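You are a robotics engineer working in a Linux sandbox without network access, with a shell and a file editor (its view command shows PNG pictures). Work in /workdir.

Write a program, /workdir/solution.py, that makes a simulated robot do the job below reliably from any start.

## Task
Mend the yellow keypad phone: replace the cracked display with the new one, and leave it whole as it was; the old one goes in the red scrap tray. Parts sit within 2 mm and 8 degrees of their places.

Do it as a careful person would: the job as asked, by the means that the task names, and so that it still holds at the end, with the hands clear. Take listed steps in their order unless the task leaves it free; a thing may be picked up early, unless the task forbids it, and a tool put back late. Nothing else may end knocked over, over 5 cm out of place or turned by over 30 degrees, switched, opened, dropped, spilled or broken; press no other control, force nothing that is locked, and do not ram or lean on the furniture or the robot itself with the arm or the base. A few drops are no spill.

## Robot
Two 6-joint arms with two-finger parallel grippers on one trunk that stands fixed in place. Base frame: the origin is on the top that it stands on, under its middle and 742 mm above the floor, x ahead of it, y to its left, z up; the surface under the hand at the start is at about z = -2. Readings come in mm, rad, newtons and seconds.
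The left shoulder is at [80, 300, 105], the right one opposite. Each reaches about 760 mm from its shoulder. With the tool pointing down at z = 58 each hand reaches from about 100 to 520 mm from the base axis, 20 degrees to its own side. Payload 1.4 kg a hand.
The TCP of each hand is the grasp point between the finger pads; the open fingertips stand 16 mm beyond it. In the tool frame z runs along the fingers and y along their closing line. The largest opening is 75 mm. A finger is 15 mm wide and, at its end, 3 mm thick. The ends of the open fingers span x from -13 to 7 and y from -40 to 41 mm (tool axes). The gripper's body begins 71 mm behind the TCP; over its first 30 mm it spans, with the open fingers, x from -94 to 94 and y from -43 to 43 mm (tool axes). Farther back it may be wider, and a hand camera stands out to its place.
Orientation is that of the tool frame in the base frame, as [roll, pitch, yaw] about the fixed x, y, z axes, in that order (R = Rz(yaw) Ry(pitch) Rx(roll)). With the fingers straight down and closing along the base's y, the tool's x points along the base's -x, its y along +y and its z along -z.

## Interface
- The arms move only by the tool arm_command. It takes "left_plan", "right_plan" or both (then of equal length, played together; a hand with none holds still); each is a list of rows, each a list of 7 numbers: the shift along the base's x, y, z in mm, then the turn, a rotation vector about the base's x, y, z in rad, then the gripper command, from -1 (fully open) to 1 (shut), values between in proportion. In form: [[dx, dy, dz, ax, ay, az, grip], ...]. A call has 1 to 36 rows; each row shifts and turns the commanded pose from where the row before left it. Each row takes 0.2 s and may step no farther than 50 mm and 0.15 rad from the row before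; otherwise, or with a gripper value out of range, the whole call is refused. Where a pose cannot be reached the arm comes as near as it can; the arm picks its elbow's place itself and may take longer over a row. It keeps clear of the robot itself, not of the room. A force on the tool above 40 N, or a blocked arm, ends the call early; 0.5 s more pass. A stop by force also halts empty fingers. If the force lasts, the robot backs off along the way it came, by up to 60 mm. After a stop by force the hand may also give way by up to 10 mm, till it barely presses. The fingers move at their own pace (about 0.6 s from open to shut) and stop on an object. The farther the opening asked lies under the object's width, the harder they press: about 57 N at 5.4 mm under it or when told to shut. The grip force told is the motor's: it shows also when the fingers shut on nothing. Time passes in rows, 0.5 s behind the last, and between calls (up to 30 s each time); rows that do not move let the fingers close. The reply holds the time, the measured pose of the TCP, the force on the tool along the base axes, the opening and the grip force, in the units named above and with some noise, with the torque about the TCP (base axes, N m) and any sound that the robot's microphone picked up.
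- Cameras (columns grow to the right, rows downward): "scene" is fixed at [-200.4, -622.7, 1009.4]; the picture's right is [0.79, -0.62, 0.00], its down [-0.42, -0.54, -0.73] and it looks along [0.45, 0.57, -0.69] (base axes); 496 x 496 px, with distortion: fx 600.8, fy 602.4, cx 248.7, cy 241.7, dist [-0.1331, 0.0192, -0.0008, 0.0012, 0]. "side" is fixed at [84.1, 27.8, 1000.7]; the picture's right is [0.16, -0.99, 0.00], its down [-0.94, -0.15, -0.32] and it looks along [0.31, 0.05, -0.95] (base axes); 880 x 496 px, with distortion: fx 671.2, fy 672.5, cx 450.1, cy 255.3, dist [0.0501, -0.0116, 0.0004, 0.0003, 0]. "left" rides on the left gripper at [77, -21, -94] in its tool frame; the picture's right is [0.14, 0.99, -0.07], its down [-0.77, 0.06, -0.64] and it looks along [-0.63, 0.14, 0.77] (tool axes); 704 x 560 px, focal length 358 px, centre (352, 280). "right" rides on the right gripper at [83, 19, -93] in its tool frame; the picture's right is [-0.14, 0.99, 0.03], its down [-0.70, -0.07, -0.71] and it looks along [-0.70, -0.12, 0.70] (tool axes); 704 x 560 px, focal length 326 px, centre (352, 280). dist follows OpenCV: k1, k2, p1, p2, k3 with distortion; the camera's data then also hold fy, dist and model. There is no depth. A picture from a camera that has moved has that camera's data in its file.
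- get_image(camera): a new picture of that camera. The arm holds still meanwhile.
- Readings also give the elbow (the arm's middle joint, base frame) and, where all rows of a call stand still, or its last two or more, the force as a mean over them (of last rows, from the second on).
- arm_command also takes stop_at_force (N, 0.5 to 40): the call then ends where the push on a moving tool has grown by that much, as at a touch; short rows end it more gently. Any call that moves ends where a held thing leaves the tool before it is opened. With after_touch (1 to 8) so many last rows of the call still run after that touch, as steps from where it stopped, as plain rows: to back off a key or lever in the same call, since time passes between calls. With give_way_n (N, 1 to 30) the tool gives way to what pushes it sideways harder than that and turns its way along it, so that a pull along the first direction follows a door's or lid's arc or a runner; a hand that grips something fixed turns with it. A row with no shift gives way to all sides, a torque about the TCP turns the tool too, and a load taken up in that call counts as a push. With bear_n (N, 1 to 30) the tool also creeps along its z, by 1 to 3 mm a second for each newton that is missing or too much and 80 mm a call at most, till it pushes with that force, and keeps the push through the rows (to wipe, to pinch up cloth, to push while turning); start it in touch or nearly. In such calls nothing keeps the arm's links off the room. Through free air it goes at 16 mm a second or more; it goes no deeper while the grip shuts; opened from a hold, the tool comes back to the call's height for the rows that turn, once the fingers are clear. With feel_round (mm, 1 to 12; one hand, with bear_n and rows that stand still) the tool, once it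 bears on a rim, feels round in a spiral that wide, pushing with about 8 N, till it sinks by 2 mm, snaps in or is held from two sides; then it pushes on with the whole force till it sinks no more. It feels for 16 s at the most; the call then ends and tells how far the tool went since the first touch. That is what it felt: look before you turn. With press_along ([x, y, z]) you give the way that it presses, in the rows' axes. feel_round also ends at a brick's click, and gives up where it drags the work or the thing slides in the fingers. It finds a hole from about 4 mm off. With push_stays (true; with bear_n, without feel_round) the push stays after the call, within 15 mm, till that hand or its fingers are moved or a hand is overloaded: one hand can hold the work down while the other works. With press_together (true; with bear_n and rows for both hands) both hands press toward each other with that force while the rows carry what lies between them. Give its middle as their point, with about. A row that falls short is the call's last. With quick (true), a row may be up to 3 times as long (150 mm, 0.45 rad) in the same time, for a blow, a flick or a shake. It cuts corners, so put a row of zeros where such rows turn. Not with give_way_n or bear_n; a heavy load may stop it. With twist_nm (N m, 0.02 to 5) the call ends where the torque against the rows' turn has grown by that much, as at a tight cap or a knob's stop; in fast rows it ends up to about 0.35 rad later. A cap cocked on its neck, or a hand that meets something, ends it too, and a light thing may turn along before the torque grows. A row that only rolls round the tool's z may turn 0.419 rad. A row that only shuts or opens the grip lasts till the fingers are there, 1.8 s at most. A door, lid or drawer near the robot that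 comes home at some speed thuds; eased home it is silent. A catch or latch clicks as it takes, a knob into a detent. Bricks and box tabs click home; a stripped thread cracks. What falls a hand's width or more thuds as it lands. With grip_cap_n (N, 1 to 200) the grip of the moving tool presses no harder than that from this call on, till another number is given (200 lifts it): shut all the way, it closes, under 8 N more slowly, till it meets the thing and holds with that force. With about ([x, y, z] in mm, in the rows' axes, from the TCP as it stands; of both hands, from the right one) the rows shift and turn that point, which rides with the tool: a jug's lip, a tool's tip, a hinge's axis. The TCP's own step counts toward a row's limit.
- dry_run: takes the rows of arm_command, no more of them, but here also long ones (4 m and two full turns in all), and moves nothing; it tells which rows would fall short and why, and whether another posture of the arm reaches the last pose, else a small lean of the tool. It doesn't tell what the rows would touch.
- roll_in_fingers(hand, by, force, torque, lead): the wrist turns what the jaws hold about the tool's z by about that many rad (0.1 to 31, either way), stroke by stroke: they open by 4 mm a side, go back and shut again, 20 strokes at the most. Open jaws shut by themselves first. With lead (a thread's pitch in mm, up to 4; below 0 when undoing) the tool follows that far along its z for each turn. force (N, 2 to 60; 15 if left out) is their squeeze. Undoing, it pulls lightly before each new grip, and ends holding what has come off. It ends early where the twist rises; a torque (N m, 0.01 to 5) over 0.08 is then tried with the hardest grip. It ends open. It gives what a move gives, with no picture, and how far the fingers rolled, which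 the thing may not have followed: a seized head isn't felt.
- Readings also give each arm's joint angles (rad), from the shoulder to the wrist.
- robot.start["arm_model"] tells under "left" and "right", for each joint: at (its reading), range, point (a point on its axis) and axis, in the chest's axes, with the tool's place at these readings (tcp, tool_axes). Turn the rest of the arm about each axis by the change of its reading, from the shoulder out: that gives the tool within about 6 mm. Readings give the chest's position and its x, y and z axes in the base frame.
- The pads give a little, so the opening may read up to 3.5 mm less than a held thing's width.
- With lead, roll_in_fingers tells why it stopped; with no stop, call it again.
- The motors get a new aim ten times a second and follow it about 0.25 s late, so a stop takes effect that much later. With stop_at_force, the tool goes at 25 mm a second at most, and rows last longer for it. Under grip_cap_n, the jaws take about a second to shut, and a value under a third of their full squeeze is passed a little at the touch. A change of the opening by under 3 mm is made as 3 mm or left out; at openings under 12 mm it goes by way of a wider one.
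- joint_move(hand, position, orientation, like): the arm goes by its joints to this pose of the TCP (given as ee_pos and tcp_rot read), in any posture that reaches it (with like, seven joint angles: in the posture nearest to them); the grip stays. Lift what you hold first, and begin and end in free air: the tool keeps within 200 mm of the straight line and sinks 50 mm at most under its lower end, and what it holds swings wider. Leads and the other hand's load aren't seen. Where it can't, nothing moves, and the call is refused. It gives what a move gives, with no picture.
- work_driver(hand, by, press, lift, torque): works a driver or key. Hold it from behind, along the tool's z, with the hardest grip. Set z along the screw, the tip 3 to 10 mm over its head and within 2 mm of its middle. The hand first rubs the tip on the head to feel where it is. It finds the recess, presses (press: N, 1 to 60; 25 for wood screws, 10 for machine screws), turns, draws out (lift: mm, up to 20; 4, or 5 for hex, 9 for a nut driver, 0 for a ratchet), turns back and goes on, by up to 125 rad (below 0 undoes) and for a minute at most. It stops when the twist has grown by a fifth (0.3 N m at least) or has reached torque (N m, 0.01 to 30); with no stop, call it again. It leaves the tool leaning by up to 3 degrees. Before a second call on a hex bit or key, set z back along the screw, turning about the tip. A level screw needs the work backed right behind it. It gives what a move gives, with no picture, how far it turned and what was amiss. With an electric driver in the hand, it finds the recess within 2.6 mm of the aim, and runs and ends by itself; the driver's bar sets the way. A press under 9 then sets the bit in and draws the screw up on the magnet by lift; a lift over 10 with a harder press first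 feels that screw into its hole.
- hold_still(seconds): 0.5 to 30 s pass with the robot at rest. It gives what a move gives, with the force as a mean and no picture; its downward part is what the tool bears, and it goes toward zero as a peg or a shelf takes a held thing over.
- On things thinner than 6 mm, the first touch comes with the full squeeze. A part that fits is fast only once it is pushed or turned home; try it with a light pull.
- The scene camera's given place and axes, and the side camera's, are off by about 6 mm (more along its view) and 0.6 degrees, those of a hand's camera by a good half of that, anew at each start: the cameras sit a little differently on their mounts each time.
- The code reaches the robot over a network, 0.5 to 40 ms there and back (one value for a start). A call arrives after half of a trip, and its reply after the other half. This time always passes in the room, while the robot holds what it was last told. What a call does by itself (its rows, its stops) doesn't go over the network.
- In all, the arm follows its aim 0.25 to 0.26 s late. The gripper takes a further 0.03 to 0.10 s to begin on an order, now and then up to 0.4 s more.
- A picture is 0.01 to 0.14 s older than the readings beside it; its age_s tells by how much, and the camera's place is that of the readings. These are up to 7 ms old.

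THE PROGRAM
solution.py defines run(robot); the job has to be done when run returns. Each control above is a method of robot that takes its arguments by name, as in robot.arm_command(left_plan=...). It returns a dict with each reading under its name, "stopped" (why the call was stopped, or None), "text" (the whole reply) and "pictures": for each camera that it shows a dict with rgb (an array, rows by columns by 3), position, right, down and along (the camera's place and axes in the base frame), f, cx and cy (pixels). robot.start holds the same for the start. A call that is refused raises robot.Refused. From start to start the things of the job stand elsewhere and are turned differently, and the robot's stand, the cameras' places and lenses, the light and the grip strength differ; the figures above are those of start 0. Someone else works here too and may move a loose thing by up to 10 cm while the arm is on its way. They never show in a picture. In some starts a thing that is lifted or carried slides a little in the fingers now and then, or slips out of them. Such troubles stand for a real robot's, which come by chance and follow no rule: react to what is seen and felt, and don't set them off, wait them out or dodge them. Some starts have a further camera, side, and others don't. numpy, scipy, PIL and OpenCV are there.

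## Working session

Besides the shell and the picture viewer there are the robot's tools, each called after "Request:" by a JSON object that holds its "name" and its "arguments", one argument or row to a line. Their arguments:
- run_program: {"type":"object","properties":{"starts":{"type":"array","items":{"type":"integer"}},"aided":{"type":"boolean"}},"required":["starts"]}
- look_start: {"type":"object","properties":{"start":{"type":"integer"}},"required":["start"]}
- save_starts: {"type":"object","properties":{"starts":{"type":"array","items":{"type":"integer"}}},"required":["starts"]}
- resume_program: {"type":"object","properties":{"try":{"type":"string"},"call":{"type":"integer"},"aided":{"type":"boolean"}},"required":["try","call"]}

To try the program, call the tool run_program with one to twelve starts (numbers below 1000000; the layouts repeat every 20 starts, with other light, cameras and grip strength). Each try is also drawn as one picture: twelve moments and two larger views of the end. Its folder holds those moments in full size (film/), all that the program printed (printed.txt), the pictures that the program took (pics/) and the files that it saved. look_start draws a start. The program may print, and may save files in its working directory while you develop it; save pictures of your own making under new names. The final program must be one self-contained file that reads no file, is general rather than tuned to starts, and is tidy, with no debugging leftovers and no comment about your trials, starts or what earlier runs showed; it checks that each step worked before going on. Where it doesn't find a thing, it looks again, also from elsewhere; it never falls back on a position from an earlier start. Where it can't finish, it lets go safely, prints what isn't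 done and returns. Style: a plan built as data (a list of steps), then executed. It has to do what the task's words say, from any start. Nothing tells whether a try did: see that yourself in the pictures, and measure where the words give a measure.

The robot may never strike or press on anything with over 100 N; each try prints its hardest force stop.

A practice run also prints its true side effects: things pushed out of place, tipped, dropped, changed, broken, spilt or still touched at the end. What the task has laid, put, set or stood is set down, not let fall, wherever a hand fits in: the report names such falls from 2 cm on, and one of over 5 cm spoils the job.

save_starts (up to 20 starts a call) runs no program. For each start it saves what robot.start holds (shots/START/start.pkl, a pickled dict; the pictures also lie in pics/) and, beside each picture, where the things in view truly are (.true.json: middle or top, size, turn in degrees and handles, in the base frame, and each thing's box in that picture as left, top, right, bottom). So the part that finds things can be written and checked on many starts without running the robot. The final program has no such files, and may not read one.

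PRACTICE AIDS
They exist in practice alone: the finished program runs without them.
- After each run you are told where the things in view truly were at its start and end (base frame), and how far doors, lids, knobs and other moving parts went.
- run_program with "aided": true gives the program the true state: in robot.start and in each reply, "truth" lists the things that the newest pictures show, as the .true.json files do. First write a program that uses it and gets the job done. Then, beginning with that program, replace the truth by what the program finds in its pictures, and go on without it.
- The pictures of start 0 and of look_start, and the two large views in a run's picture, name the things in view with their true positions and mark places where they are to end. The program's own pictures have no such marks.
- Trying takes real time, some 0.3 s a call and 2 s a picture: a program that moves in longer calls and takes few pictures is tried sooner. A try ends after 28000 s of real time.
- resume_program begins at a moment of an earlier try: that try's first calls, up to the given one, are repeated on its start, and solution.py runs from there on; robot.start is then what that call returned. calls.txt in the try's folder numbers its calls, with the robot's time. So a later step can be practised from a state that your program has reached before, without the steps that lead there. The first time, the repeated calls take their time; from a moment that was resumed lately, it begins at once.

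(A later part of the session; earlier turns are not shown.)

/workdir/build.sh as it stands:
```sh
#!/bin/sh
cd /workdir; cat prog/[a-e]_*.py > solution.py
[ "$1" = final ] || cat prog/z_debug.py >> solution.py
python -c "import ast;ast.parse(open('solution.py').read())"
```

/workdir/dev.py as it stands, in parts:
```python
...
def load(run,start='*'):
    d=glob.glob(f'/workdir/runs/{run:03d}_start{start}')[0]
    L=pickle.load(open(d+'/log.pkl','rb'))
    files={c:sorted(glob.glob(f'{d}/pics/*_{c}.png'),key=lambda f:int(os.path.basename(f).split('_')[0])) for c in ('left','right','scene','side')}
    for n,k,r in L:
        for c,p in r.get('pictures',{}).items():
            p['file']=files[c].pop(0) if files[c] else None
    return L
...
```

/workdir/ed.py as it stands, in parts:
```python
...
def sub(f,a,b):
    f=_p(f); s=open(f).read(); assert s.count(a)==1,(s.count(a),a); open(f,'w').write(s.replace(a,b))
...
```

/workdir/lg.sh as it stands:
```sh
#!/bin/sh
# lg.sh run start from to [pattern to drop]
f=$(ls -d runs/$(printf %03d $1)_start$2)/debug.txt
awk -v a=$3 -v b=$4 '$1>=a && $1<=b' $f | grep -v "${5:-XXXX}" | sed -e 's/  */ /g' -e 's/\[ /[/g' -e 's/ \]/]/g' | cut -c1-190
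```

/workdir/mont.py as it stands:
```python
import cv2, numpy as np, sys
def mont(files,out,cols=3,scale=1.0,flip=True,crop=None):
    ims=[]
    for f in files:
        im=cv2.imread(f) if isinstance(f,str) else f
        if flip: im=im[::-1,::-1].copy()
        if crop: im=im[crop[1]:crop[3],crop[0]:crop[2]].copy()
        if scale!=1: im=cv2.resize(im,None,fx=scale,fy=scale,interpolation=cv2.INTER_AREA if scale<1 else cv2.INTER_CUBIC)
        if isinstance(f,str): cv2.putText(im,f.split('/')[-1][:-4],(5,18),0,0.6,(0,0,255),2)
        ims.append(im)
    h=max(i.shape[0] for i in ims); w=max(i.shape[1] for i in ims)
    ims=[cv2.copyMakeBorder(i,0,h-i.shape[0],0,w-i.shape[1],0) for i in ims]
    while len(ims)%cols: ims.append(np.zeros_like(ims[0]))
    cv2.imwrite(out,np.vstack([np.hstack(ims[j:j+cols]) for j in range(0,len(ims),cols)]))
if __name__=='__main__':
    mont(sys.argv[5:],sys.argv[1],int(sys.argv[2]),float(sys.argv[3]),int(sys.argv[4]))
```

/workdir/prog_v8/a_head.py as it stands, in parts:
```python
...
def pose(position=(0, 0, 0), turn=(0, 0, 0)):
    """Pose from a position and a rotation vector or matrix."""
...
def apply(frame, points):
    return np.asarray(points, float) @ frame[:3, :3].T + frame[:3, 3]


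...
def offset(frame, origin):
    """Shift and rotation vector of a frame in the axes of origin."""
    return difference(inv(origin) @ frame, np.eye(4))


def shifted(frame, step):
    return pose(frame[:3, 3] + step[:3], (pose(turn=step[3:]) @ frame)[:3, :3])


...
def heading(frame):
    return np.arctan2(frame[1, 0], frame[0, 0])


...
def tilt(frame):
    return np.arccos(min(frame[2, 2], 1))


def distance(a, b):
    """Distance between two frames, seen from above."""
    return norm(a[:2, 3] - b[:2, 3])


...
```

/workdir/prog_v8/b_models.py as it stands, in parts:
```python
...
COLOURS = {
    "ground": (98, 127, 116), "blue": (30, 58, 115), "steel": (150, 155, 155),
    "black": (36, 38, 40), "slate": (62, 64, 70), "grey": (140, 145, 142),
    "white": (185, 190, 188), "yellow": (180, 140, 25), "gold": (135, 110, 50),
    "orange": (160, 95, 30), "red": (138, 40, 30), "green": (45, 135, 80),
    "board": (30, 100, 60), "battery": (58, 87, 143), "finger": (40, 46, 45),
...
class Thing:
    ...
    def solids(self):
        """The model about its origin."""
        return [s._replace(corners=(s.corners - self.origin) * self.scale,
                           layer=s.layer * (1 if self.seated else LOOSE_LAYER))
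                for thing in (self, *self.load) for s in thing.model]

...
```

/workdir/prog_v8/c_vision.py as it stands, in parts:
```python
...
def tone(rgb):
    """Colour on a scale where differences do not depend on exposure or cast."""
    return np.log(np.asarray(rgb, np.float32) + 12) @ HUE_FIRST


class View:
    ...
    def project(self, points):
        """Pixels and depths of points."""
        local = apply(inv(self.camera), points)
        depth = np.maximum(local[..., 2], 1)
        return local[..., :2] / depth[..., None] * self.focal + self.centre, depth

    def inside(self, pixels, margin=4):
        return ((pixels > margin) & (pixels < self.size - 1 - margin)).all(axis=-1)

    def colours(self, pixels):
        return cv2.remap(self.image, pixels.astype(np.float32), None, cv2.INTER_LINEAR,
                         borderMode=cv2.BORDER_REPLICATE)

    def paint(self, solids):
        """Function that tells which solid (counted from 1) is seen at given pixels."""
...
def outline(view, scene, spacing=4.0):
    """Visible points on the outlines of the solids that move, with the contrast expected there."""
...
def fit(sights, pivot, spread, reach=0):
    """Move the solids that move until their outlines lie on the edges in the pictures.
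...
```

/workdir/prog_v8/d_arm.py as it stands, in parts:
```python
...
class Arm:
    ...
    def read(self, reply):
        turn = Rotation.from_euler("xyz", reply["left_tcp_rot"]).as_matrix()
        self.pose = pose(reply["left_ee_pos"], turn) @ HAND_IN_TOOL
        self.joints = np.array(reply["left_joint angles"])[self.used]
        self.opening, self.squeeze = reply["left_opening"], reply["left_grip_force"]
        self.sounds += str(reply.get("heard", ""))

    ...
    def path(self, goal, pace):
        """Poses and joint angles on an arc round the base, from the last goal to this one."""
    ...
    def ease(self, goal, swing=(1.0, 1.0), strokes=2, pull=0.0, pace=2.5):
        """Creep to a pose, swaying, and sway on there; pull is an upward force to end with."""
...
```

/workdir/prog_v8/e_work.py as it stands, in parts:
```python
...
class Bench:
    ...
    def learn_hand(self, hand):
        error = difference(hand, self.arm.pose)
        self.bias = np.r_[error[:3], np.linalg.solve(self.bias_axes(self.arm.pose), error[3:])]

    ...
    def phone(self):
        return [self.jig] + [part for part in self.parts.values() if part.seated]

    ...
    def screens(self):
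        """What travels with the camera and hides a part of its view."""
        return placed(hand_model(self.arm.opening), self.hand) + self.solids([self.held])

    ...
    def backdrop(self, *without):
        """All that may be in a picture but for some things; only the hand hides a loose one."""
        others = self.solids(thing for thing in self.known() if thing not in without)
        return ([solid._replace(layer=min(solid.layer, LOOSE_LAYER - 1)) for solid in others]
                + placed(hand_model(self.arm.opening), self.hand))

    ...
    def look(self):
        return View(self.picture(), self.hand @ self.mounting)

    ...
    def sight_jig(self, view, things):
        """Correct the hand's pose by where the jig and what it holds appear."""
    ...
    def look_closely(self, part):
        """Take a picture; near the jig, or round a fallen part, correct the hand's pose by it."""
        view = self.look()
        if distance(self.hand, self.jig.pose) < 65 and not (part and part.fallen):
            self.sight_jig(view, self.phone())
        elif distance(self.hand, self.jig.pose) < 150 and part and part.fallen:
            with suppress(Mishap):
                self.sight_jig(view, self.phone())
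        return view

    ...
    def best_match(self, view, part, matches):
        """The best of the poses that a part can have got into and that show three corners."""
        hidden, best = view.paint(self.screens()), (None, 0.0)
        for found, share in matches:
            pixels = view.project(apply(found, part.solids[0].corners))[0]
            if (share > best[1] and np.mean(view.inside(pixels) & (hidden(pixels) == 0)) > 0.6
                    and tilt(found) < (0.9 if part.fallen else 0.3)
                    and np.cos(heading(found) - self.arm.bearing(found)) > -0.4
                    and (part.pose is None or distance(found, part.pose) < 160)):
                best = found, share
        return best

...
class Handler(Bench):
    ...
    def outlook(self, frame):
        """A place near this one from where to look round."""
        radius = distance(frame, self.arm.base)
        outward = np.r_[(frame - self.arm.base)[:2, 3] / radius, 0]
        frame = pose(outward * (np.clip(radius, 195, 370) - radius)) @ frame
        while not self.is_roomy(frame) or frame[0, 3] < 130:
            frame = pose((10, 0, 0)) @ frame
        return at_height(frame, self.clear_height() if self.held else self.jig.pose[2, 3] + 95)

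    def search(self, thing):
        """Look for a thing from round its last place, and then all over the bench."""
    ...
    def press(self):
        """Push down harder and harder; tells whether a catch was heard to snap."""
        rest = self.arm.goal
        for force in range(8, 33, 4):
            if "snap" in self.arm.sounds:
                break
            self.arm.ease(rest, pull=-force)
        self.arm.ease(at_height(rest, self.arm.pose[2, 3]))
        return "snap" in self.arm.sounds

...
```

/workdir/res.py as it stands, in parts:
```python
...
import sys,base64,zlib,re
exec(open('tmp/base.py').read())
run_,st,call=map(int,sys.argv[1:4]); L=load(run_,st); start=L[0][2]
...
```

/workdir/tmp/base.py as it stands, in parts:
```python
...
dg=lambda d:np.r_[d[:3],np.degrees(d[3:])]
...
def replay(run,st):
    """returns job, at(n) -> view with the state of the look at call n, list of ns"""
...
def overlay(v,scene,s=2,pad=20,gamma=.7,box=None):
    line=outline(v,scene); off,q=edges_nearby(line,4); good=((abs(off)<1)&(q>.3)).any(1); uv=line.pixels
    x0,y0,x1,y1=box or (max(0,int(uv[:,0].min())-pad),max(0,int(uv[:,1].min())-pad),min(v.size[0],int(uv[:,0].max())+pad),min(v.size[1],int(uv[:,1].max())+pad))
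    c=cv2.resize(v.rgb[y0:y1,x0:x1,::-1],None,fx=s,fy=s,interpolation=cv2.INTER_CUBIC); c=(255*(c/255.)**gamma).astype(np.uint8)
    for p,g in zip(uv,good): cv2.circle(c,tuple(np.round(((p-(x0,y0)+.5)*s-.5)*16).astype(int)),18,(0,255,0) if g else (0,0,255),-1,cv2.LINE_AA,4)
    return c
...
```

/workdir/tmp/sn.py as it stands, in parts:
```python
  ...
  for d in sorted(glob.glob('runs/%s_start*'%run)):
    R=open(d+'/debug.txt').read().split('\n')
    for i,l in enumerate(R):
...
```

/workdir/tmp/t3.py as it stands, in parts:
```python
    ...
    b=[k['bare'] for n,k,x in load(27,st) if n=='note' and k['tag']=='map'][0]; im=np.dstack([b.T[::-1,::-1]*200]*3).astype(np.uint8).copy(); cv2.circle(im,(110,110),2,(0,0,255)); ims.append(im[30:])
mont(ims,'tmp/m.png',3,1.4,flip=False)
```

```bash
cd /workdir && ./lg.sh 83 131 8 150 | grep -E "see|parted|scale|==" | cut -c1-160 | head -60; cat > tmp/t.py <<'E'
exec(open('tmp/base.py').read())
j,at,ns=replay(83,131); ims=[]
for n in (150,168,186,196):
    v=at(n)
    hand,sights=j.hand,j.sights(v,[j.jig] if n in (150,196) else j.phone())
    moved,share=fit(sights,hand,(6,6,6,.015,.015,.02),24)
    j.learn_hand(hand@inv(moved)@hand); v.camera=j.hand@j.mounting
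    print(n,share,dg(offset(moved,hand)))
    ims.append(overlay(v,j.sights(v,[j.jig] if n in (150,196) else j.phone())[0][1],s=1.2,box=(80,80,640,560))[::-1,::-1])
cv2.imwrite('tmp/m.png',np.vstack([np.hstack(ims[:2]),np.hstack(ims[2:])]))
E
timeout 300 python - < tmp/t.py
```

```text
 10 8 == measure
 14 16 see [0.88] hand [-40.5 7.31 70.94 0.73 0.67 0.28] bias [3.7 9.51 -0.06 -1.57 0.33 0.18]
 16 18 see [0.74, 0.74] hand [-10.74 36.55 70.31 0.1 0.51 0.37] bias [2.49 10.25 0.11 -1.61 0.43 0.15]
 18 20 see [0.79] hand [24.79 0.2 69.96 0.09 0.42 -0.14] bias [3.34 12.08 -0.53 -1.52 0.36 0.03]
 20 22 see [0.88] hand [-9.16 -37.19 69.77 0.17 0.77 -0.19] bias [4.91 11.51 -0.52 -1.56 0.72 -0.01]
 20 22 scale 1.0158
 27 40 see [0.79] hand [-0.33 -0.17 52.36 0.15 -0.27 0.02] bias [-0.04 0.08 0.32 -1.44 0.46 -2.01]
 30 49 see [0.81] hand [0.14 0.68 40.37 -0.4 0.09 0.16] bias [0.19 0.99 0.73 -1.57 0.43 -1.86]
 30 49 scale 1.017
 32 54 == survey
 46 87 == park cover
 51 99 see [0.85] hand-part [0.69 0.6 20.59 0.15 0.08 0.05]
 56 115 see [0.86] hand-part [0.36 -0.51 5.98 -0.11 -0.09 -0.03]
 58 117 see [0.83] hand-part [0.36 0.12 5.98 -0.01 -0.09 -0.05]
 81 141 parted [0.79, 0.99, 0.89]
 82 141 see [0.85, 0.99] hold [0.34 0.14 5.97 -0.21 -0.1 -0.05]
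 93 169 see [1.0] hand-part [1.24 0.91 19.82 -0.35 -0.25 0.13]
 93 169 == park battery
 99 180 see [0.81] hand-part [1.27 0.48 11.2 0.31 0.26 0.02]
103 192 see [0.81] hand-part [0.37 0.32 2.35 0.19 -0.18 -0.16]
105 194 see [0.83] hand-part [0.38 0.29 2.36 0.28 -0.2 -0.18]
107 198 see [0.8, 0.88] hold [0.46 0.21 2.13 0.3 -0.4 -0.27] seat [2.61 2.1 12.69 -0.42 -0.1 0.39]
118 224 see [1.0] hand-part [1.27 0.64 12.82 -0.1 -0.14 -0.25]
118 224 == park antenna
124 236 see [0.92] hand-part [0.11 0.13 13.8 -0.15 0.1 0.07]
126 241 see [0.94] hand-part [-0.72 -0.46 1.65 -0.05 -0.05 -0.22]
128 242 see [0.93] hand-part [-0.68 0.1 1.65 0.11 -0.05 -0.23]
150 279 parted [0.89, 0.93, 0.96]
150 0.8925476603119584 [-0.57 -0.43 -0.17 -0.03  0.11 -0.09]
168 0.7810283687943262 [ 0.13 -0.48  0.57  0.02 -0.2  -0.04]
186 0.7794871794871795 [ 0.35 -0.16  0.06  0.12 -0.1   0.01]
196 0.5354523227383863 [ 0.14  0.11 -0.16 -0.13  0.12 -0.12]
```

View /workdir/tmp/m.png

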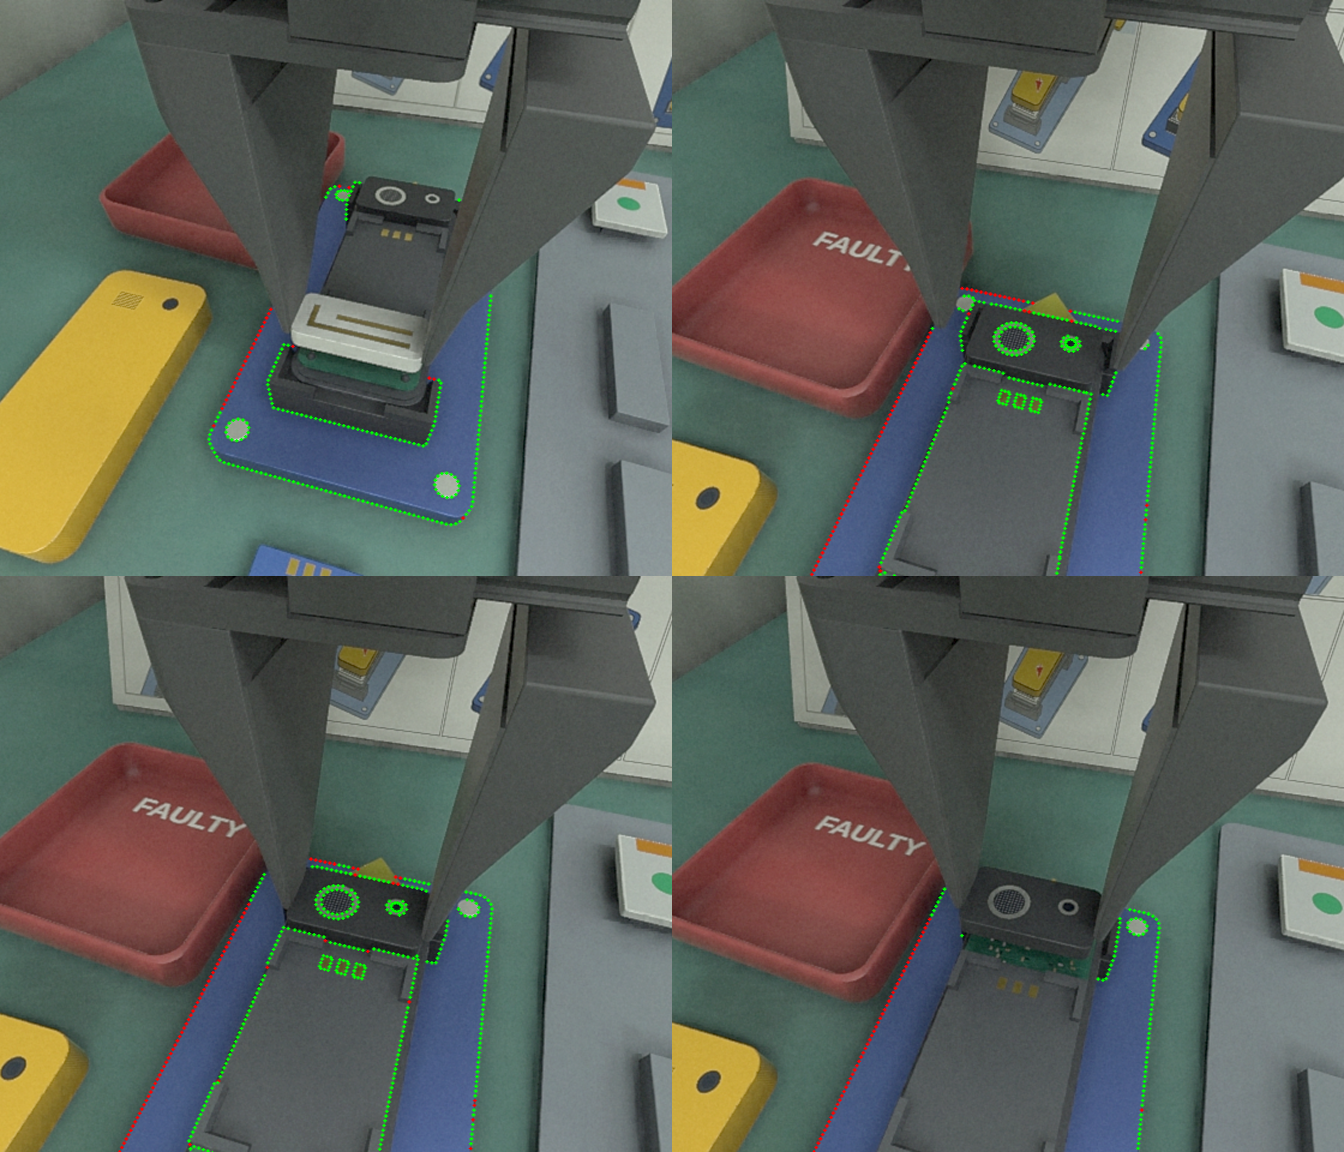

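```bash
cd /workdir && ls runs | sed 's/_start/ /' | awk '$1>=55' | awk '{a[$2]=$1} END{for(k in a) printf "%s:%s ", a[k], k}' | tr ' ' '\n' | sort | tr '\n' ' '; du -sh runs; cat dev.py | head -30
```

```text
055:42 055:43 055:44 055:47 055:49 055:55 055:57 055:66 057:48 059:40 060:54 061:53 061:56 061:68 061:70 067:52 067:75 069:69 070:41 070:45 070:58 070:59 070:60 070:74 071:61 071:62 071:63 071:65 071:67 071:71 071:72 071:73 071:76 071:78 072:64 073:77 074:79 074:80 074:81 074:82 074:83 074:84 074:85 074:86 074:88 074:89 074:90 075:87 076:91 076:92 076:93 076:94 076:95 076:96 076:98 076:99 077:97 078:107 078:112 078:114 078:115 078:116 078:117 078:119 078:120 078:121 078:122 080:100 080:102 080:103 080:104 080:105 080:106 080:108 080:109 080:110 080:111 080:113 081:118 082:101 083:123 083:124 083:125 083:126 083:127 083:128 083:129 083:130 083:131 083:132 083:133 083:134 15G	runs
import sys,glob,json,os; sys.path[:0]=['/workdir/src','/workdir']
import numpy as np, pickle, cv2
from plot import *
from mont import mont
np.set_printoptions(precision=3,suppress=True,linewidth=200)
def load(run,start='*'):
    d=glob.glob(f'/workdir/runs/{run:03d}_start{start}')[0]
    L=pickle.load(open(d+'/log.pkl','rb'))
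    files={c:sorted(glob.glob(f'{d}/pics/*_{c}.png'),key=lambda f:int(os.path.basename(f).split('_')[0])) for c in ('left','right','scene','side')}
    for n,k,r in L:
        for c,p in r.get('pictures',{}).items():
            p['file']=files[c].pop(0) if files[c] else None
    return L
def rgb(p): return cv2.imread(p['file'])[:,:,::-1].copy()
def zoom(im,box,s,gamma=1.0,step=20,flip=False):
    """im rgb; box x0,y0,x1,y1; ticks in picture coordinates"""
    x0,y0,x1,y1=box
    c=cv2.resize(im[y0:y1,x0:x1,::-1],None,fx=s,fy=s,interpolation=cv2.INTER_CUBIC)
    c=(255*(c/255.)**gamma).astype(np.uint8)
    for x in range(-(-x0//step)*step,x1,step):
        cv2.putText(c,str(x),(int((x-x0+.5)*s)-12,12),0,.4,(0,0,255))
        for y in range(-(-y0//step)*step,y1,step):
            cv2.drawMarker(c,(int((x-x0+.5)*s),int((y-y0+.5)*s)),(0,0,255),cv2.MARKER_CROSS,5)
    for y in range(-(-y0//step)*step,y1,step): cv2.putText(c,str(y),(0,int((y-y0+.5)*s)+4),0,.4,(0,0,255))
    return c
def draw(view,Es,box=None,s=2,gamma=.75):
    if box is None:
        uv=np.vstack([E['uv'] for E in Es]); box=(max(0,int(uv[:,0].min())-15),max(0,int(uv[:,1].min())-15),min(view.w,int(uv[:,0].max())+15),min(view.h,int(uv[:,1].max())+15))
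    x0,y0,x1,y1=box
    c=cv2.resize(view.rgb[y0:y1,x0:x1,::-1],None,fx=s,fy=s,interpolation=cv2.INTER_CUBIC); c=(255*(c/255.)**gamma).astype(np.uint8)
```

```bash
cd /workdir && df -h . | tail -1; cat > tmp/t.py <<'E'
exec(open('tmp/base.py').read())
import os
runs={}
for d in sorted(glob.glob('runs/0[6-8]*_start*')):
    r,s=map(int,os.path.basename(d).split('_start'))
    if os.path.exists(d+'/debug.txt') and '== measure' in open(d+'/debug.txt').read() and '== park cradle' in open(d+'/debug.txt').read() or (r==83): runs[s]=r
out={}
for st,r in sorted(runs.items()):
    try:
        j,at,ns=replay(r,st)
        txt=open(f'runs/{r:03d}_start{st}/debug.txt').read().split('\n')
        sees=[int(l.split()[0]) for l in txt if ' see ' in l][:30]
        D=[];A=[];B=[]
        for n in sees[:4]+sees[6::4]:
            v=at(n)
            if distance(j.hand,j.jig.pose)>65: continue
            hand=j.hand; moved,share=fit(j.sights(v,j.phone()),hand,(6,6,6,.015,.015,.02),24 if n<22 else 0)
            j.learn_hand(hand@inv(moved)@hand); v.camera=j.hand@j.mounting
            sc=j.backdrop(); sc=[s._replace(moves=s.colour=='blue') for s in sc]
            L=outline(v,sc)
            a=sum(v.colours((L.pixels+d*L.normals)[:,None])[:,0] for d in (2,3))/2; b=sum(v.colours((L.pixels-d*L.normals)[:,None])[:,0] for d in (2,3))/2
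            D.append(tone(a)-tone(b)); A.append(a); B.append(b)
        out[st]=(r,np.vstack(D),np.vstack(A),np.vstack(B))
    except Exception as e: print(st,r,repr(e))
pickle.dump(out,open('tmp/plate.pkl','wb')); print(len(out))
E
time timeout 560 python - < tmp/t.py
```

```text
/dev/vda        252G   17G   65G  21% /
80
real	0m49.084s
user	0m43.740s
sys	0m1.638s
```

```bash
cd /workdir && cat > tmp/t.py <<'E'
exec(open('tmp/base.py').read())
out=pickle.load(open('tmp/plate.pkl','rb'))
def q(D,c):
    s=norm(c); w=D@c/s
    return np.clip((w-.04)/min(.45*s,.3),0,1)*np.clip(2*w/norm(D,axis=1)-.4,0,1)
c0=tone(COLOURS['ground'])-tone(COLOURS['blue'])
rows=[]
for st,(r,D,A,B) in out.items(): rows.append((np.mean(q(D,c0)>.3),st,np.median(D,0),np.median(A,0).round(),np.median(B,0).round()))
rows.sort(key=lambda r:r[0])
for r in rows[:10]+rows[-3:]: print(*r)
M=np.array([r[2] for r in rows]); print('c0',c0,'mean',M.mean(0),M.std(0),M.min(0),M.max(0), np.mean([r[3] for r in rows],0),np.mean([r[4] for r in rows],0))
for g,b in (((98,127,116),(30,58,115)),((98,127,116),(40,66,125)),((85,115,103),(36,62,120)),((80,112,100),(36,62,120)),((75,105,95),(30,58,115)),((85,115,103),(30,58,115))):
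    c=tone(g)-tone(b); s=np.sort([np.mean(q(D,c)>.3) for r,D,A,B in out.values()]); s2=np.sort([np.mean(q(D,c)) for r,D,A,B in out.values()]); print(g,b,c,s[:6],s.mean(),s2[:4],s2.mean())
E
time timeout 560 python - < tmp/t.py
```

```text
0.590778097982709 131 [ 0.05  0.12 -0.37] [46. 70. 64.] [43. 60. 98.]
0.8225806451612904 91 [ 0.28  0.02 -0.33] [56. 72. 58.] [40. 68. 82.]
0.8598949211908932 71 [ 0.31  0.09 -0.37] [45. 65. 65.] [29. 57. 94.]
0.8859903381642512 103 [ 0.19  0.14 -0.43] [46. 70. 69.] [ 36.  58. 107.]
0.8962088253573648 76 [ 0.27 -0.02 -0.39] [48. 61. 51.] [35. 64. 82.]
0.9040114613180515 101 [ 0.2   0.08 -0.37] [66. 89. 89.] [ 49.  77. 127.]
0.907556270096463 72 [ 0.24  0.02 -0.54] [51. 67. 51.] [38. 66. 99.]
0.9076655052264808 113 [ 0.2   0.15 -0.39] [56. 77. 60.] [41. 62. 89.]
0.912568306010929 134 [ 0.24  0.12 -0.3 ] [59. 79. 67.] [41. 64. 88.]
0.9300476947535771 97 [ 0.21  0.12 -0.52] [52. 76. 53.] [ 42.  70. 102.]
0.9974070872947277 100 [ 0.27  0.32 -0.5 ] [58. 85. 80.] [ 37.  52. 127.]
0.9992779783393502 70 [ 0.32  0.35 -0.48] [63. 90. 75.] [ 37.  52. 114.]
1.0 107 [ 0.45  0.07 -0.5 ] [62. 93. 72.] [ 32.  78. 116.]
c0 [ 0.69  0.41 -0.27] mean [ 0.33  0.13 -0.41] [0.11 0.08 0.08] [ 0.05 -0.08 -0.62] [ 0.7   0.35 -0.24] [56.1  78.29 65.8 ] [33.86 61.59 96.28]
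(98, 127, 116) (30, 58, 115) [ 0.69  0.41 -0.27] [0.59 0.82 0.86 0.89 0.9  0.9 ] 0.9639485379457353 [0.44 0.72 0.77 0.77] 0.92197335
(98, 127, 116) (40, 66, 125) [ 0.54  0.37 -0.28] [0.72 0.85 0.87 0.91 0.93 0.93] 0.9746876955572887 [0.54 0.75 0.81 0.82] 0.94457114
(85, 115, 103) (36, 62, 120) [ 0.52  0.36 -0.32] [0.8  0.87 0.89 0.92 0.94 0.95] 0.9820750781440475 [0.62 0.79 0.86 0.87] 0.9607992
(80, 112, 100) (36, 62, 120) [ 0.48  0.35 -0.33] [0.84 0.88 0.89 0.93 0.95 0.96] 0.984651986783307 [0.66 0.8  0.87 0.88] 0.96594256
(75, 105, 95) (30, 58, 115) [ 0.55  0.34 -0.35] [0.83 0.88 0.9  0.93 0.95 0.96] 0.9846246634202209 [0.63 0.82 0.88 0.9 ] 0.96656483
(85, 115, 103) (30, 58, 115) [ 0.61  0.37 -0.32] [0.74 0.86 0.88 0.91 0.93 0.94] 0.9776783334469362 [0.55 0.78 0.84 0.85] 0.9515127
real	0m0.526s
user	0m0.672s
sys	0m0.036s
```

```bash
cd /workdir && cat > tmp/t.py <<'E'
exec(open('tmp/base.py').read())
out=pickle.load(open('tmp/plate.pkl','rb')); C={}
for st,(r,*_) in out.items():
    j,at,ns=replay(r,st)
    txt=open(f'runs/{r:03d}_start{st}/debug.txt').read().split('\n')
    sees=[int(l.split()[0]) for l in txt if ' see ' in l and 'hand-part' in l][:26]; c={}
    for n in sees[::2]:
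        v=at(n)
        if distance(j.hand,j.jig.pose)>65: continue
        hand=j.hand; moved,share=fit(j.sights(v,j.phone()),hand,(6,6,6,.015,.015,.02),0)
        if share<.7: continue
        j.learn_hand(hand@inv(moved)@hand); v.camera=j.hand@j.mounting
        sc=sorted(j.backdrop(),key=lambda s:s.layer); yy,xx=np.mgrid[:560,:704]; lab=v.paint(sc)(np.dstack([xx,yy]))
        for i,s in enumerate(sc,1):
            m=lab==i
            if m.sum()<30: continue
            m=cv2.erode(m.astype(np.uint8),np.ones((5,5),np.uint8))>0
            if m.sum()>8: c.setdefault(s.colour,[]).append(np.median(v.image[m],0))
    C[st]={k:np.median(x,0) for k,x in c.items()}
pickle.dump(C,open('tmp/cols.pkl','wb'))
for k in COLOURS:
    x=np.array([c[k] for c in C.values() if k in c])
    if len(x): print(k,len(x),COLOURS[k],np.median(x,0).round(),((np.array(COLOURS[k])+12)/(np.median(x,0)+12)))
d=np.array([tone(c['battery'])-tone(c['blue']) for c in C.values() if 'battery' in c]); print(d.mean(0),d.std(0))
E
time timeout 560 python - < tmp/t.py
```

```text
blue 78 (30, 58, 115) [ 33.  63. 104.] [0.94 0.93 1.1 ]
steel 78 (150, 155, 155) [130. 128. 119.] [1.14 1.19 1.28]
black 78 (36, 38, 40) [32. 33. 32.] [1.09 1.12 1.17]
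slate 78 (62, 64, 70) [42. 43. 41.] [1.37 1.39 1.54]
grey 78 (140, 145, 142) [122. 121. 115.] [1.14 1.18 1.22]
white 78 (185, 190, 188) [168. 164. 156.] [1.09 1.15 1.19]
yellow 78 (180, 140, 25) [165. 138.  26.] [1.08 1.01 0.97]
gold 78 (135, 110, 50) [92. 74. 31.] [1.42 1.42 1.46]
orange 78 (160, 95, 30) [163. 101.  52.] [0.98 0.95 0.65]
red 78 (138, 40, 30) [93. 35. 27.] [1.42 1.12 1.08]
green 78 (45, 135, 80) [ 73. 146.  91.] [0.67 0.93 0.9 ]
board 78 (30, 100, 60) [40. 87. 59.] [0.8  1.13 1.01]
battery 78 (58, 87, 143) [ 42.  73. 118.] [1.3  1.16 1.19]
finger 78 (40, 46, 45) [47. 47. 46.] [0.89 0.98 0.98]
plastic 78 (78, 78, 81) [42. 44. 46.] [1.65 1.6  1.61]
[0.1  0.05 0.06] [0.14 0.08 0.1 ]
real	1m21.233s
user	1m15.928s
sys	0m2.324s
```

```bash
cd /workdir && cat > tmp/e.py <<'E'
from ed import *
sub('prog/b_models.py','"blue": (30, 58, 115)','"blue": (42, 72, 137)')
sub('prog/e_work.py','''            view = self.look()
            self.sight_jig(view, [self.jig])
''','''            view = self.look()
            with suppress(Mishap):      # little of the jig may show
                self.sight_jig(view, [self.jig])
''')
sub('prog/e_work.py','''        """The best of the poses that a part can have got into and that show three corners."""
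        hidden, best = view.paint(self.screens()), (None, 0.0)
        for found, share in matches:
            pixels = view.project(apply(found, part.solids[0].corners))[0]
            if (share > best[1] and np.mean(view.inside(pixels) & (hidden(pixels) == 0)) > 0.6
                    and tilt(found) < (0.9 if part.fallen else 0.3)
''','''        """The best of the poses that a part can have got into and that show enough corners."""
        hidden, best = view.paint(self.screens()), (None, 0.0)
        corners, steepest = (0.6, 0.9) if part.fallen else (0.4, 0.3)
        for found, share in matches:
            pixels = view.project(apply(found, part.solids[0].corners))[0]
            if (share > best[1] and np.mean(view.inside(pixels) & (hidden(pixels) == 0)) > corners
                    and tilt(found) < steepest
''')
sub('prog/e_work.py','''        """A place near this one from where to look round."""
        radius = distance(frame, self.arm.base)
        outward = np.r_[(frame - self.arm.base)[:2, 3] / radius, 0]
        frame = pose(outward * (np.clip(radius, 195, 370) - radius)) @ frame
''','''        """A place near this one from where to look round; from afar the hand turns toward it."""
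        radius, bearing = distance(frame, self.arm.base), self.arm.bearing(frame)
        shift = (np.clip(radius, 195, 370) - radius) * np.array([np.cos(bearing), np.sin(bearing)])
        turn = np.clip((radius - 370) / 150, 0, 1) * (bearing - heading(frame))
        frame = shifted(frame, np.r_[shift, 0, 0, 0, turn])
''')
E
python - < tmp/e.py; cat > tmp/t.py <<'E'
exec(open('tmp/base.py').read())
out=pickle.load(open('tmp/plate.pkl','rb')); R=[]
for st,(r,*_) in list(out.items())[::2]+[(131,out[131])]:
    j,at,ns=replay(r,st)
    txt=open(f'runs/{r:03d}_start{st}/debug.txt').read().split('\n')
    sees=[int(l.split()[0]) for l in txt if ' see ' in l][5:]
    for n in sees[st%7::7]:
        v=at(n)
        if distance(j.hand,j.jig.pose)>65: continue
        res=[]
        for b in ((30,58,115),(42,72,137)):
            COLOURS['blue']=b
            res.append(fit(j.sights(v,j.phone()),j.hand,(6,6,6,.015,.015,.02),24))
        R.append((st,n,res[0][1],res[1][1],*dg(offset(res[0][0],res[1][0]))))
R=np.array(R); print(len(R),R[:,2:4].mean(0),np.percentile(R[:,2:4],[0,1,5,50],axis=0)); print(np.percentile(abs(R[:,4:]),[50,95,100],axis=0)); print(R[np.argsort(R[:,3]-R[:,2])[:5]]); print(R[np.argsort(-norm(R[:,4:7],axis=1))[:5]])
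E
time timeout 570 python - < tmp/t.py
```

```text
351 [0.94 0.95] [[0.78 0.8 ]
 [0.83 0.85]
 [0.87 0.87]
 [0.95 0.96]]
[[0.   0.   0.   0.   0.   0.  ]
 [0.01 0.01 0.02 0.02 0.03 0.01]
 [0.06 0.02 0.1  0.05 0.16 0.02]]
[[103.   389.     0.86   0.85  -0.     0.01   0.03   0.01   0.02  -0.01]
 [ 73.   347.     0.87   0.87  -0.01   0.     0.01  -0.01   0.    -0.  ]
 [ 60.    78.     0.9    0.89   0.    -0.01  -0.     0.01   0.01  -0.  ]
 [ 79.   513.     0.9    0.89  -0.    -0.    -0.     0.     0.    -0.  ]
 [ 64.   206.     0.95   0.95  -0.    -0.     0.    -0.    -0.    -0.  ]]
[[105.   899.     0.87   0.88   0.06   0.01  -0.1   -0.02   0.16  -0.01]
 [ 85.   369.     0.87   0.94   0.01   0.    -0.07  -0.01   0.11  -0.  ]
 [ 45.   507.     0.9    0.92   0.01   0.01   0.05  -0.04   0.02   0.02]
 [127.   395.     0.94   0.95   0.02  -0.02   0.05   0.03   0.05   0.  ]
 [ 91.   366.     0.82   0.86  -0.02  -0.02   0.04   0.05   0.02  -0.  ]]
real	0m52.034s
user	0m47.256s
sys	0m2.705s
```

```bash
cd /workdir && grep -n "snap_on cradle" runs/083_start133/debug.txt | head -1; awk '/== snap_on cradle/{f=1} /== snap_on speaker/{f=0} f' runs/083_start133/debug.txt | tr -s ' ' | cut -c1-230 | head -70
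```

```text
337:403  814 == snap_on cradle
403 814 == snap_on cradle
403 814 hover cradle
403 814 grasp cradle
404 815 grip 50.3 50.6
404 815 approach cradle
405 817 travel [307. 192. 49.] 3 [ 2.71 -0.24 0.66 -0.12 -0.36 0.34]
406 821 travel [118. 33. 49.] 3 [-3.96 1.57 1.65 -0.23 0.22 -0.1 ]
408 823 travel [134. 35. 49.] 3 [-3.99 3.63 0.74 -0.1 0.3 0.13]
409 824 travel [134. 35. 32.] 3 [-3.51 2.03 0.62 0.24 0.37 0.12]
411 832 settle [ 0.05 -1.24 0.11 -0.01 -0.2 0.02] sag [ 13.79 8.88 -17.57 5.05 -2.64 25.26]
412 832 see [0.96] hand-part [15.99 -1.22 10.68 -0.04 -0.2 0.13]
413 837 settle [-0.49 0.1 -0.17 -0.05 0.03 0.08] sag [ 13.26 9.86 -19.16 6.07 -2.22 23.89]
414 837 see [0.95] hand-part [15.17 0.35 0.54 -0.05 0.03 0.02]
415 838 grip 31.5 37.4
416 838 see [0.95] hand-part [15.28 -0.01 0.45 -0.06 0.03 -0.14]
416 838 lift cradle
418 842 see [0.93] hold [15.19 -0.03 0.54 0.2 -0.11 -0.11]
419 843 travel [133. 34. 40.] 3 [-0.12 -2.55 2.96 -0.58 -0.33 -0.39]
420 848 travel [320. 194. 43.] 2 [ 3.13 2.02 -0.29 0.3 -0.2 0.1 ]
421 848 see [0.94, 0.88] hold [15.3 0.04 0.36 0.32 -0.14 -0.14] seat [ 3.01 1.87 12.58 -0.13 -0.45 0.13]
429 877 settle [ 0.34 0.59 1.1 -0.01 -0.06 -0.03] sag [17.45 -2.5 -4.33 3.35 0.54 28.03]
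430 877 see [0.93, 0.86] hold [15.57 0.13 -0. 0.37 -0.68 -0.33] seat [-0.33 0.15 7.11 -0.06 0.58 0.03]
432 884 lowered [-0.49 0.24 1.54 0.07 -0.09 -0.22]
433 884 see [0.92, 0.9] hold [15.82 0.18 -0.39 0.24 -1.28 -0.53] seat [-0.88 0.1 2.39 0.29 0.57 0.01]
433 884 misfit cradle held [-0.88 0.1 2.39 0.29 0.57 0.01]
433 884 press
437 892 HEARD snap stopped in row 7 (left hand): the force on the tool passed its limit at 40 N (the readings are from after the stop); the commanded pose is now the measured one [-0.2, -1.8, 3.4]
437 892 !! MISHAP the arm stopped (stopped in row 7 (left hand): the force on the tool passed its limit at 40 N (the readings are from after the stop); the commanded pose is now the measured one) 
437 892 recover
439 897 == snap_on cradle
439 897 hover cradle
440 897 parted [0.97, 0.86, 0.97]
441 897 see [0.93, 0.87] hold [15.75 0.13 -0.07 0.35 -1.54 -0.29] seat [-0.66 -0.1 0.85 0.68 0.42 -0.09]
442 898 travel [320. 194. 42.] 3 [ -1.03 -0.08 -10.96 0.64 0.53 -0.1 ]
443 898 see [0.92, 0.86] hold [15.78 0.14 -0.07 0.43 -1.48 -0.28] seat [-0.68 -0.11 0.84 0.61 0.38 -0.09]
449 920 !! MISHAP something is in the way of the hand 
449 920 recover
451 924 == snap_on cradle
451 924 hover cradle
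452 924 parted [0.97, 0.86, 0.97]
453 924 see [0.93, 0.85] hold [15.74 0.23 0.64 0.46 -1.34 -0.07] seat [-0.63 -0.09 0.83 0.17 0.51 -0.03]
454 926 travel [320. 195. 43.] 3 [ -0.77 0.14 -11.01 0.13 0.53 0.07]
455 926 see [0.93, 0.85] hold [15.76 0.23 0.63 0.44 -1.25 -0.05] seat [-0.64 -0.1 0.87 0.19 0.41 -0. ]
462 952 !! MISHAP something is in the way of the hand 
462 952 recover
464 956 == snap_on cradle
464 956 hover cradle
465 956 parted [0.97, 0.88, 0.97]
466 956 see [0.95, 0.87] hold [15.72 0.19 0.84 0.48 -0.57 -0.18] seat [-0.64 -0.1 0.82 -0.16 0.36 0.02]
467 958 HEARD pop None [1.4, 0.1, -1.3]
467 958 travel [321. 195. 43.] 2 [ 1.39 -0.5 -6.58 0.32 0.42 0.01]
468 958 see [0.96, 0.91] hold [15.45 0.12 1.17 0.42 -2.08 0.08] seat [ 1.48 -0.38 5.63 0.4 1.89 -0.3 ]
475 983 settle [ 0.02 0.79 -0.01 -0.01 -0.04 -0.15] sag [ 4.02 -3.25 -10.81 8.71 -1.09 2.57]
476 983 see [0.94, 0.86] hold [15.46 0.13 1.18 0.41 -2.18 0.03] seat [-0.51 1.59 6.11 0.09 0.2 -0.01]
477 987 settle [ 0.16 0.61 0.15 -0. -0.05 0.15] sag [ 5.33 -2.51 -11.24 8.87 -1.23 2.31]
478 987 see [0.94, 0.87] hold [15.62 0.18 0.96 0.43 -2.43 -0.11] seat [-0.09 0.06 6.33 0.11 0.24 0.27]
480 994 lowered [-0.55 -0.19 1.49 0.12 -0.04 0.03]
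481 994 see [0.92, 0.87] hold [15.78 0.16 0.69 0.17 -2.99 -0.12] seat [-0.88 -0.09 2.08 0.36 0.5 0.06]
481 994 misfit cradle held [-0.88 -0.09 2.08 0.36 0.5 0.06]
481 994 press
485 1002 HEARD snap None [0.2, 0.0, 15.4]
486 1004 release
487 1005 grip 50.3 50.2
489 1008 see [0.94, 0.78, 0.77, 0.78, 0.31, 0.78, 0.77, 0.78, 0.31] hand-part [15.84 0.52 10.97 0.04 -2.75 -0.39] seat [-0.23 0.12 0.04 0. 0. 0.02]
489 1008 misfit cradle free [-0.23 0.12 0.04 0. 0. 0.02]
```

```bash
cd /workdir && cat > tmp/e.py <<'E'
from ed import *
sub('prog/e_work.py','''        for force in range(8, 33, 4):
            if "snap" in self.arm.sounds:
                break
            self.arm.ease(rest, pull=-force)
''','''        with suppress(Mishap):      # the jolt of the snap may stop the arm
            for force in range(8, 33, 4):
                if "snap" in self.arm.sounds:
                    break
                self.arm.ease(rest, pull=-force)
''')
E
python - < tmp/e.py; awk '/== snap_on cover/{f=1} f' runs/083_start129/debug.txt | tr -s ' ' | grep -v -E "travel|settle" | cut -c1-200 | head -70
```

```text
512 992 == snap_on cover
512 992 hover cover
512 992 grasp cover
513 993 grip 60.0 59.8
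513 993 approach cover
519 1004 see [0.99] hand-part [-0.51 2.12 21.72 0.4 0.22 0.07]
521 1010 see [1.0] hand-part [ 0.23 0.8 4.97 0.12 -0. 0.09]
522 1012 grip 41.2 47.3
523 1012 see [0.99] hand-part [ 0.21 0.14 5. 0.17 -0. 0.03]
523 1012 lift cover
525 1017 see [1.0] hold [ 0.24 0.15 4.98 0.5 -0.24 0.01]
528 1023 see [0.99, 0.99] hold [ 0.2 0.22 4.9 0.86 -0.48 0.02] seat [ 0.18 -0.87 22.29 -0.35 0.18 -0.21]
531 1031 see [0.99, 1.0] hold [ 0.38 0.24 4.88 0.99 -0.31 0.08] seat [-0.45 0.71 15.87 0.11 -0.13 0.06]
533 1042 lowered [-0.09 0.72 7.96 0.05 0.1 0.06]
534 1042 see [0.99, 1.0] hold [-0.14 0.28 5.04 1.13 3.74 0.11] seat [ 0.54 0.48 8.2 -0.06 -4.07 -0.13]
536 1045 see [0.98, 1.0] hold [-0.16 0.25 5.09 1.19 3.78 0.11] seat [ 0.85 -0.14 5.53 -0.25 -4.49 -0.05]
538 1048 see [0.98, 1.0] hold [-0.17 0.24 5.11 1.25 3.78 0.12] seat [ 0.83 0.06 5.65 -0.5 -4.64 0.14]
540 1050 see [0.99, 1.0] hold [-0.16 0.23 5.12 1.24 3.78 0.13] seat [ 0.67 -0.26 5.67 -0.56 -4.68 -0.19]
542 1053 see [0.99, 1.0] hold [-0.16 0.24 5.11 1.21 3.74 0.13] seat [ 0.57 -0.4 6.14 -0.66 -5.14 -0.33]
544 1056 see [0.99, 1.0] hold [-0.14 0.26 5.07 1.25 3.64 0.13] seat [ 0.77 0.3 5.73 -0.75 -4.63 0.42]
546 1059 see [0.99, 1.0] hold [-0.14 0.24 5.1 1.24 3.57 0.13] seat [ 0.49 -0.4 6.21 -0.91 -5.17 -0.31]
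546 1059 misfit cover held [ 0.49 -0.4 6.21 -0.91 -5.17 -0.31]
546 1059 !! MISHAP the cover is not in its seat 
546 1059 recover
548 1064 == snap_on cover
548 1064 hover cover
550 1066 parted [0.89, 0.98, 0.87]
551 1066 see [0.87, 0.98] hold [-0.17 0.26 5.08 0.96 3.52 -0.01]
553 1068 see [0.99, 0.99] hold [-0.31 0.25 5.14 1.15 3.42 0.06] seat [ 1.29 1.29 22.92 0.19 0.09 -0.66]
556 1076 see [1.0, 1.0] hold [-0.12 0.26 5.11 1.2 3.59 0.1 ] seat [-0.73 0.46 16.45 -0.04 -0.14 0.21]
558 1087 lowered [-2. 0.63 6.84 0.08 0.2 0.04]
559 1087 see [0.99, 1.0] hold [-0.7 0.29 5.32 1.26 8.21 0.11] seat [-1.55 0.37 7.45 0.13 -4.56 -0.18]
561 1090 see [0.99, 1.0] hold [-0.7 0.27 5.34 1.26 8.28 0.11] seat [-1.59 0.28 7.75 0.1 -4.28 -0.08]
563 1093 see [0.99, 1.0] hold [-0.68 0.25 5.37 1.22 8.37 0.12] seat [ 0.18 -0.08 3.74 0.25 -3.92 0.04]
565 1096 see [0.99, 1.0] hold [-0.68 0.24 5.39 1.24 8.35 0.13] seat [ 0.07 -0.36 4.03 0.24 -4.26 -0.23]
567 1099 see [0.99, 1.0] hold [-0.67 0.24 5.37 1.24 8.31 0.11] seat [ 0.01 -0.01 3.97 0.12 -4.18 0.13]
569 1102 see [0.99, 1.0] hold [-0.67 0.24 5.38 1.22 8.28 0.13] seat [ 0.01 0.02 4.06 -0.15 -4.3 0.16]
571 1104 see [0.99, 1.0] hold [-0.66 0.24 5.39 1.24 8.23 0.14] seat [ 0.01 -0.12 3.69 -0.19 -3.96 -0.02]
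571 1104 misfit cover held [ 0.01 -0.12 3.69 -0.19 -3.96 -0.02]
571 1104 !! MISHAP the cover is not in its seat 
571 1104 recover
573 1110 == snap_on cover
573 1110 hover cover
575 1112 parted [0.91, 0.99, 0.79]
576 1112 see [0.83, 0.99] hold [-0.76 0.27 5.43 1.14 8.13 0.02]
578 1114 see [1.0, 1.0] hold [-0.7 0.28 5.43 1.27 8.2 0.14] seat [-0.6 1.12 21.45 0.4 -0.18 -0.65]
580 1118 see [1.0, 1.0] hold [-0.68 0.26 5.36 1.3 8.13 0.13] seat [-0.32 -0.29 15.81 0.09 0.11 0.11]
582 1128 lowered [-0.61 -0.22 0.52 -0.33 -0.05 0.06]
583 1128 see [0.99, 1.0] hold [-0.67 0.23 5.36 1.19 8.28 0.13] seat [-0.44 0.05 1.11 -0.19 -0.36 0.13]
583 1128 misfit cover held [-0.44 0.05 1.11 -0.19 -0.36 0.13]
583 1128 press
586 1134 HEARD snap None [-1.3, 0.0, 13.7]
587 1136 release
588 1137 grip 60.0 60.5
590 1141 see [0.99, 1.0] hand-part [-0.84 0.35 19.85 0.74 7.54 0.06] seat [-0.14 -0.07 0.02 0. 0. -0.01]
590 1141 misfit cover free [-0.14 -0.07 0.02 0. 0. -0.01]
```

```bash
cd /workdir && cat runs/07[0-8]_start*/printed.txt runs/083_start*/printed.txt | sed 's/(stopped in row [0-9]*/(/' | cut -c1-110 | sort | uniq -c | sort -rn | head -50; cat > tmp/t.py <<'E'
import glob,re,numpy as np
np.set_printoptions(precision=2,suppress=True,linewidth=200)
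R=[]
for f in sorted(glob.glob('runs/07[0-8]_start*/debug.txt')+glob.glob('runs/08[03]_start*/debug.txt')):
    t=open(f).read()
    if '== snap_on cover' not in t: continue
    L=t[t.index('== snap_on cover'):].split('\n'); last=None; low=False
    for l in L:
        if 'lowered' in l: low=True
        m=re.search(r'hold .* seat \[(.*?)\]',l)
        if m:
            v=np.array(m[1].split(),float)
            if low and last is not None: R.append(np.r_[last[[0,1,5]],v]); low=False
            last=v
R=np.array(R); print(len(R)); print(R[R[:,5]>2.7]); ok=R[R[:,5]<=2.7]; print(ok.mean(0),ok.std(0),ok.min(0),ok.max(0))
E
python - < tmp/t.py
```

```text
     57 The phone is mended and the cracked display lies in the tray.
     20 survey bench: the new display was not found
     20 mount battery: the battery is not in its seat
     12 park cover: the phone has come out of the jig
     10 park speaker: the jig was not recognised
      9 park cradle: the arm stopped ( (left hand): the held thing left the tool; the commanded pose is now the measur
      9 park battery: the battery was not found
      8 park board: the arm stopped ( (left hand): the held thing left the tool; the commanded pose is now the measure
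      7 scrap cracked display: the cracked display was not found
      7 lay_in new display: a place is out of reach
      6 park board: the board is not where it was
      6 park battery: the arm stopped ( (left hand): the held thing left the tool; the commanded pose is now the measu
      5 mount board: the board is not in its seat
      4 mount board: the arm stopped ( (left hand): the held thing left the tool; the commanded pose is now the measur
      3 snap_on cover: the cover is not in its seat
      3 park board: the board was not found
      3 e 1664, in <lambda>
      3 done
      3 TypeError: <lambda>() got an unexpected keyword argument 'width'
      3   File "solution.py", line 1697, in g
      3   File "solution.py", line 1696, in g
      3   File "solution.py", line 1624, in snap_on
      3     ~~~~~~~~~~^^^^^^^^^^^^^^^^^^^^^^^^^^^^^^^^^^^^^^^^^^^^^^^^^^^
      3     self.touch(raised(self.seat(part), part.extent[2]), width=26)
      3     r = f(*a, **k)
      3     if not attempt(job, f"{verb} {name}", lambda: getattr(job, verb)(job.parts.get(name))):
      3     if before: before(*a, **k)
      3                ~~~~~~^^^^^^^^^
      3                                                   ~~~~~~~~~~~~~~~~~~^^^^^^^^^^^^^^^^^^^^^
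      3 
      2 snap_on cradle: something is in the way of the hand
      2 scrap cracked display: the cracked display is not where it was
      2 scrap cracked display: the arm stopped ( (left hand): the held thing left the tool; the commanded pose is now 
      2 mount battery: the arm stopped ( (left hand): the held thing left the tool; the commanded pose is now the meas
      2 lay_in new display: the new display is not where it was
      2 lay_in new display: the arm stopped ( (left hand): the held thing left the tool; the commanded pose is now the
      2 Not done: survey bench, park cover, park battery, park antenna, park speaker, park cradle, park board, scrap c
      2 Not done: mount battery, snap_on cover
      1 snap_on cradle: the cradle does not snap in
      1 snap_on cradle: the arm stopped ( (left hand): the force on the tool passed its limit at 40 N (the readings ar
      1 scrap cracked display: something keeps the fingers from the cracked display
      1 scrap cracked display: something is in the way of the hand
      1 park battery: the battery does not stay in sight
      1 mount battery: the battery is not where it was
      1 lay_in new display: the new display is not in its seat
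      1 lay_in new display: something is in the way of the hand
      1 [0, 1, 1, 0, 1, 1, 1, 1, 1, 1, 0, 0, 1, 0]
      1 [0, 0, 0, 1, 1, 0, 1, 7, 2, 1] FAIL lay_in new display
      1 [0, 0, 0, 1, 0, 0] FAIL park speaker
      1 [0, 0, 0, 0] FAIL park battery
75
[[ 0.58  0.8   0.12 -0.17  0.46 21.99 -0.07  0.05 -0.16]
 [ 0.03  0.89  0.03 -1.01  0.68 10.41  0.28  0.25  0.02]
 [-0.9   0.09 -0.07 -0.59  0.74  8.95  0.09  0.12 -0.04]
 [ 0.34 -1.    0.02  1.84  2.96 16.86  0.16  0.52  0.37]
 [-0.47 -0.09 -0.01 -2.13 -0.38 23.18 -0.28  0.84  0.28]
 [ 0.37  0.29  0.28 -1.33 -1.22  9.89 -0.06 -0.21 -0.16]
 [ 0.31 -3.04  0.36 -0.09  0.24 15.39 -0.13 -0.   -0.06]
 [ 0.57  0.17 -0.03 -0.18 -0.24  7.03  0.36  0.13 -0.  ]
 [ 0.01 -0.69 -0.11  0.7   1.18 16.37 -0.06  0.06  0.23]
 [-0.45  0.71  0.06  0.54  0.48  8.2  -0.06 -4.07 -0.13]
 [-0.73  0.46  0.21 -1.55  0.37  7.45  0.13 -4.56 -0.18]]
[ 0.03  0.21 -0.01 -0.08  0.    1.24 -0.04 -0.19 -0.  ] [0.43 0.47 0.13 0.23 0.25 0.17 0.17 0.32 0.11] [-0.93 -0.87 -0.38 -0.44 -0.46  0.78 -0.51 -1.57 -0.36] [0.87 0.97 0.33 0.46 0.46 1.9  0.43 0.32 0.24]
```

```bash
cd /workdir && ./build.sh && awk 'length>100' prog/[a-e]_*.py
```

```text
(no output)
```

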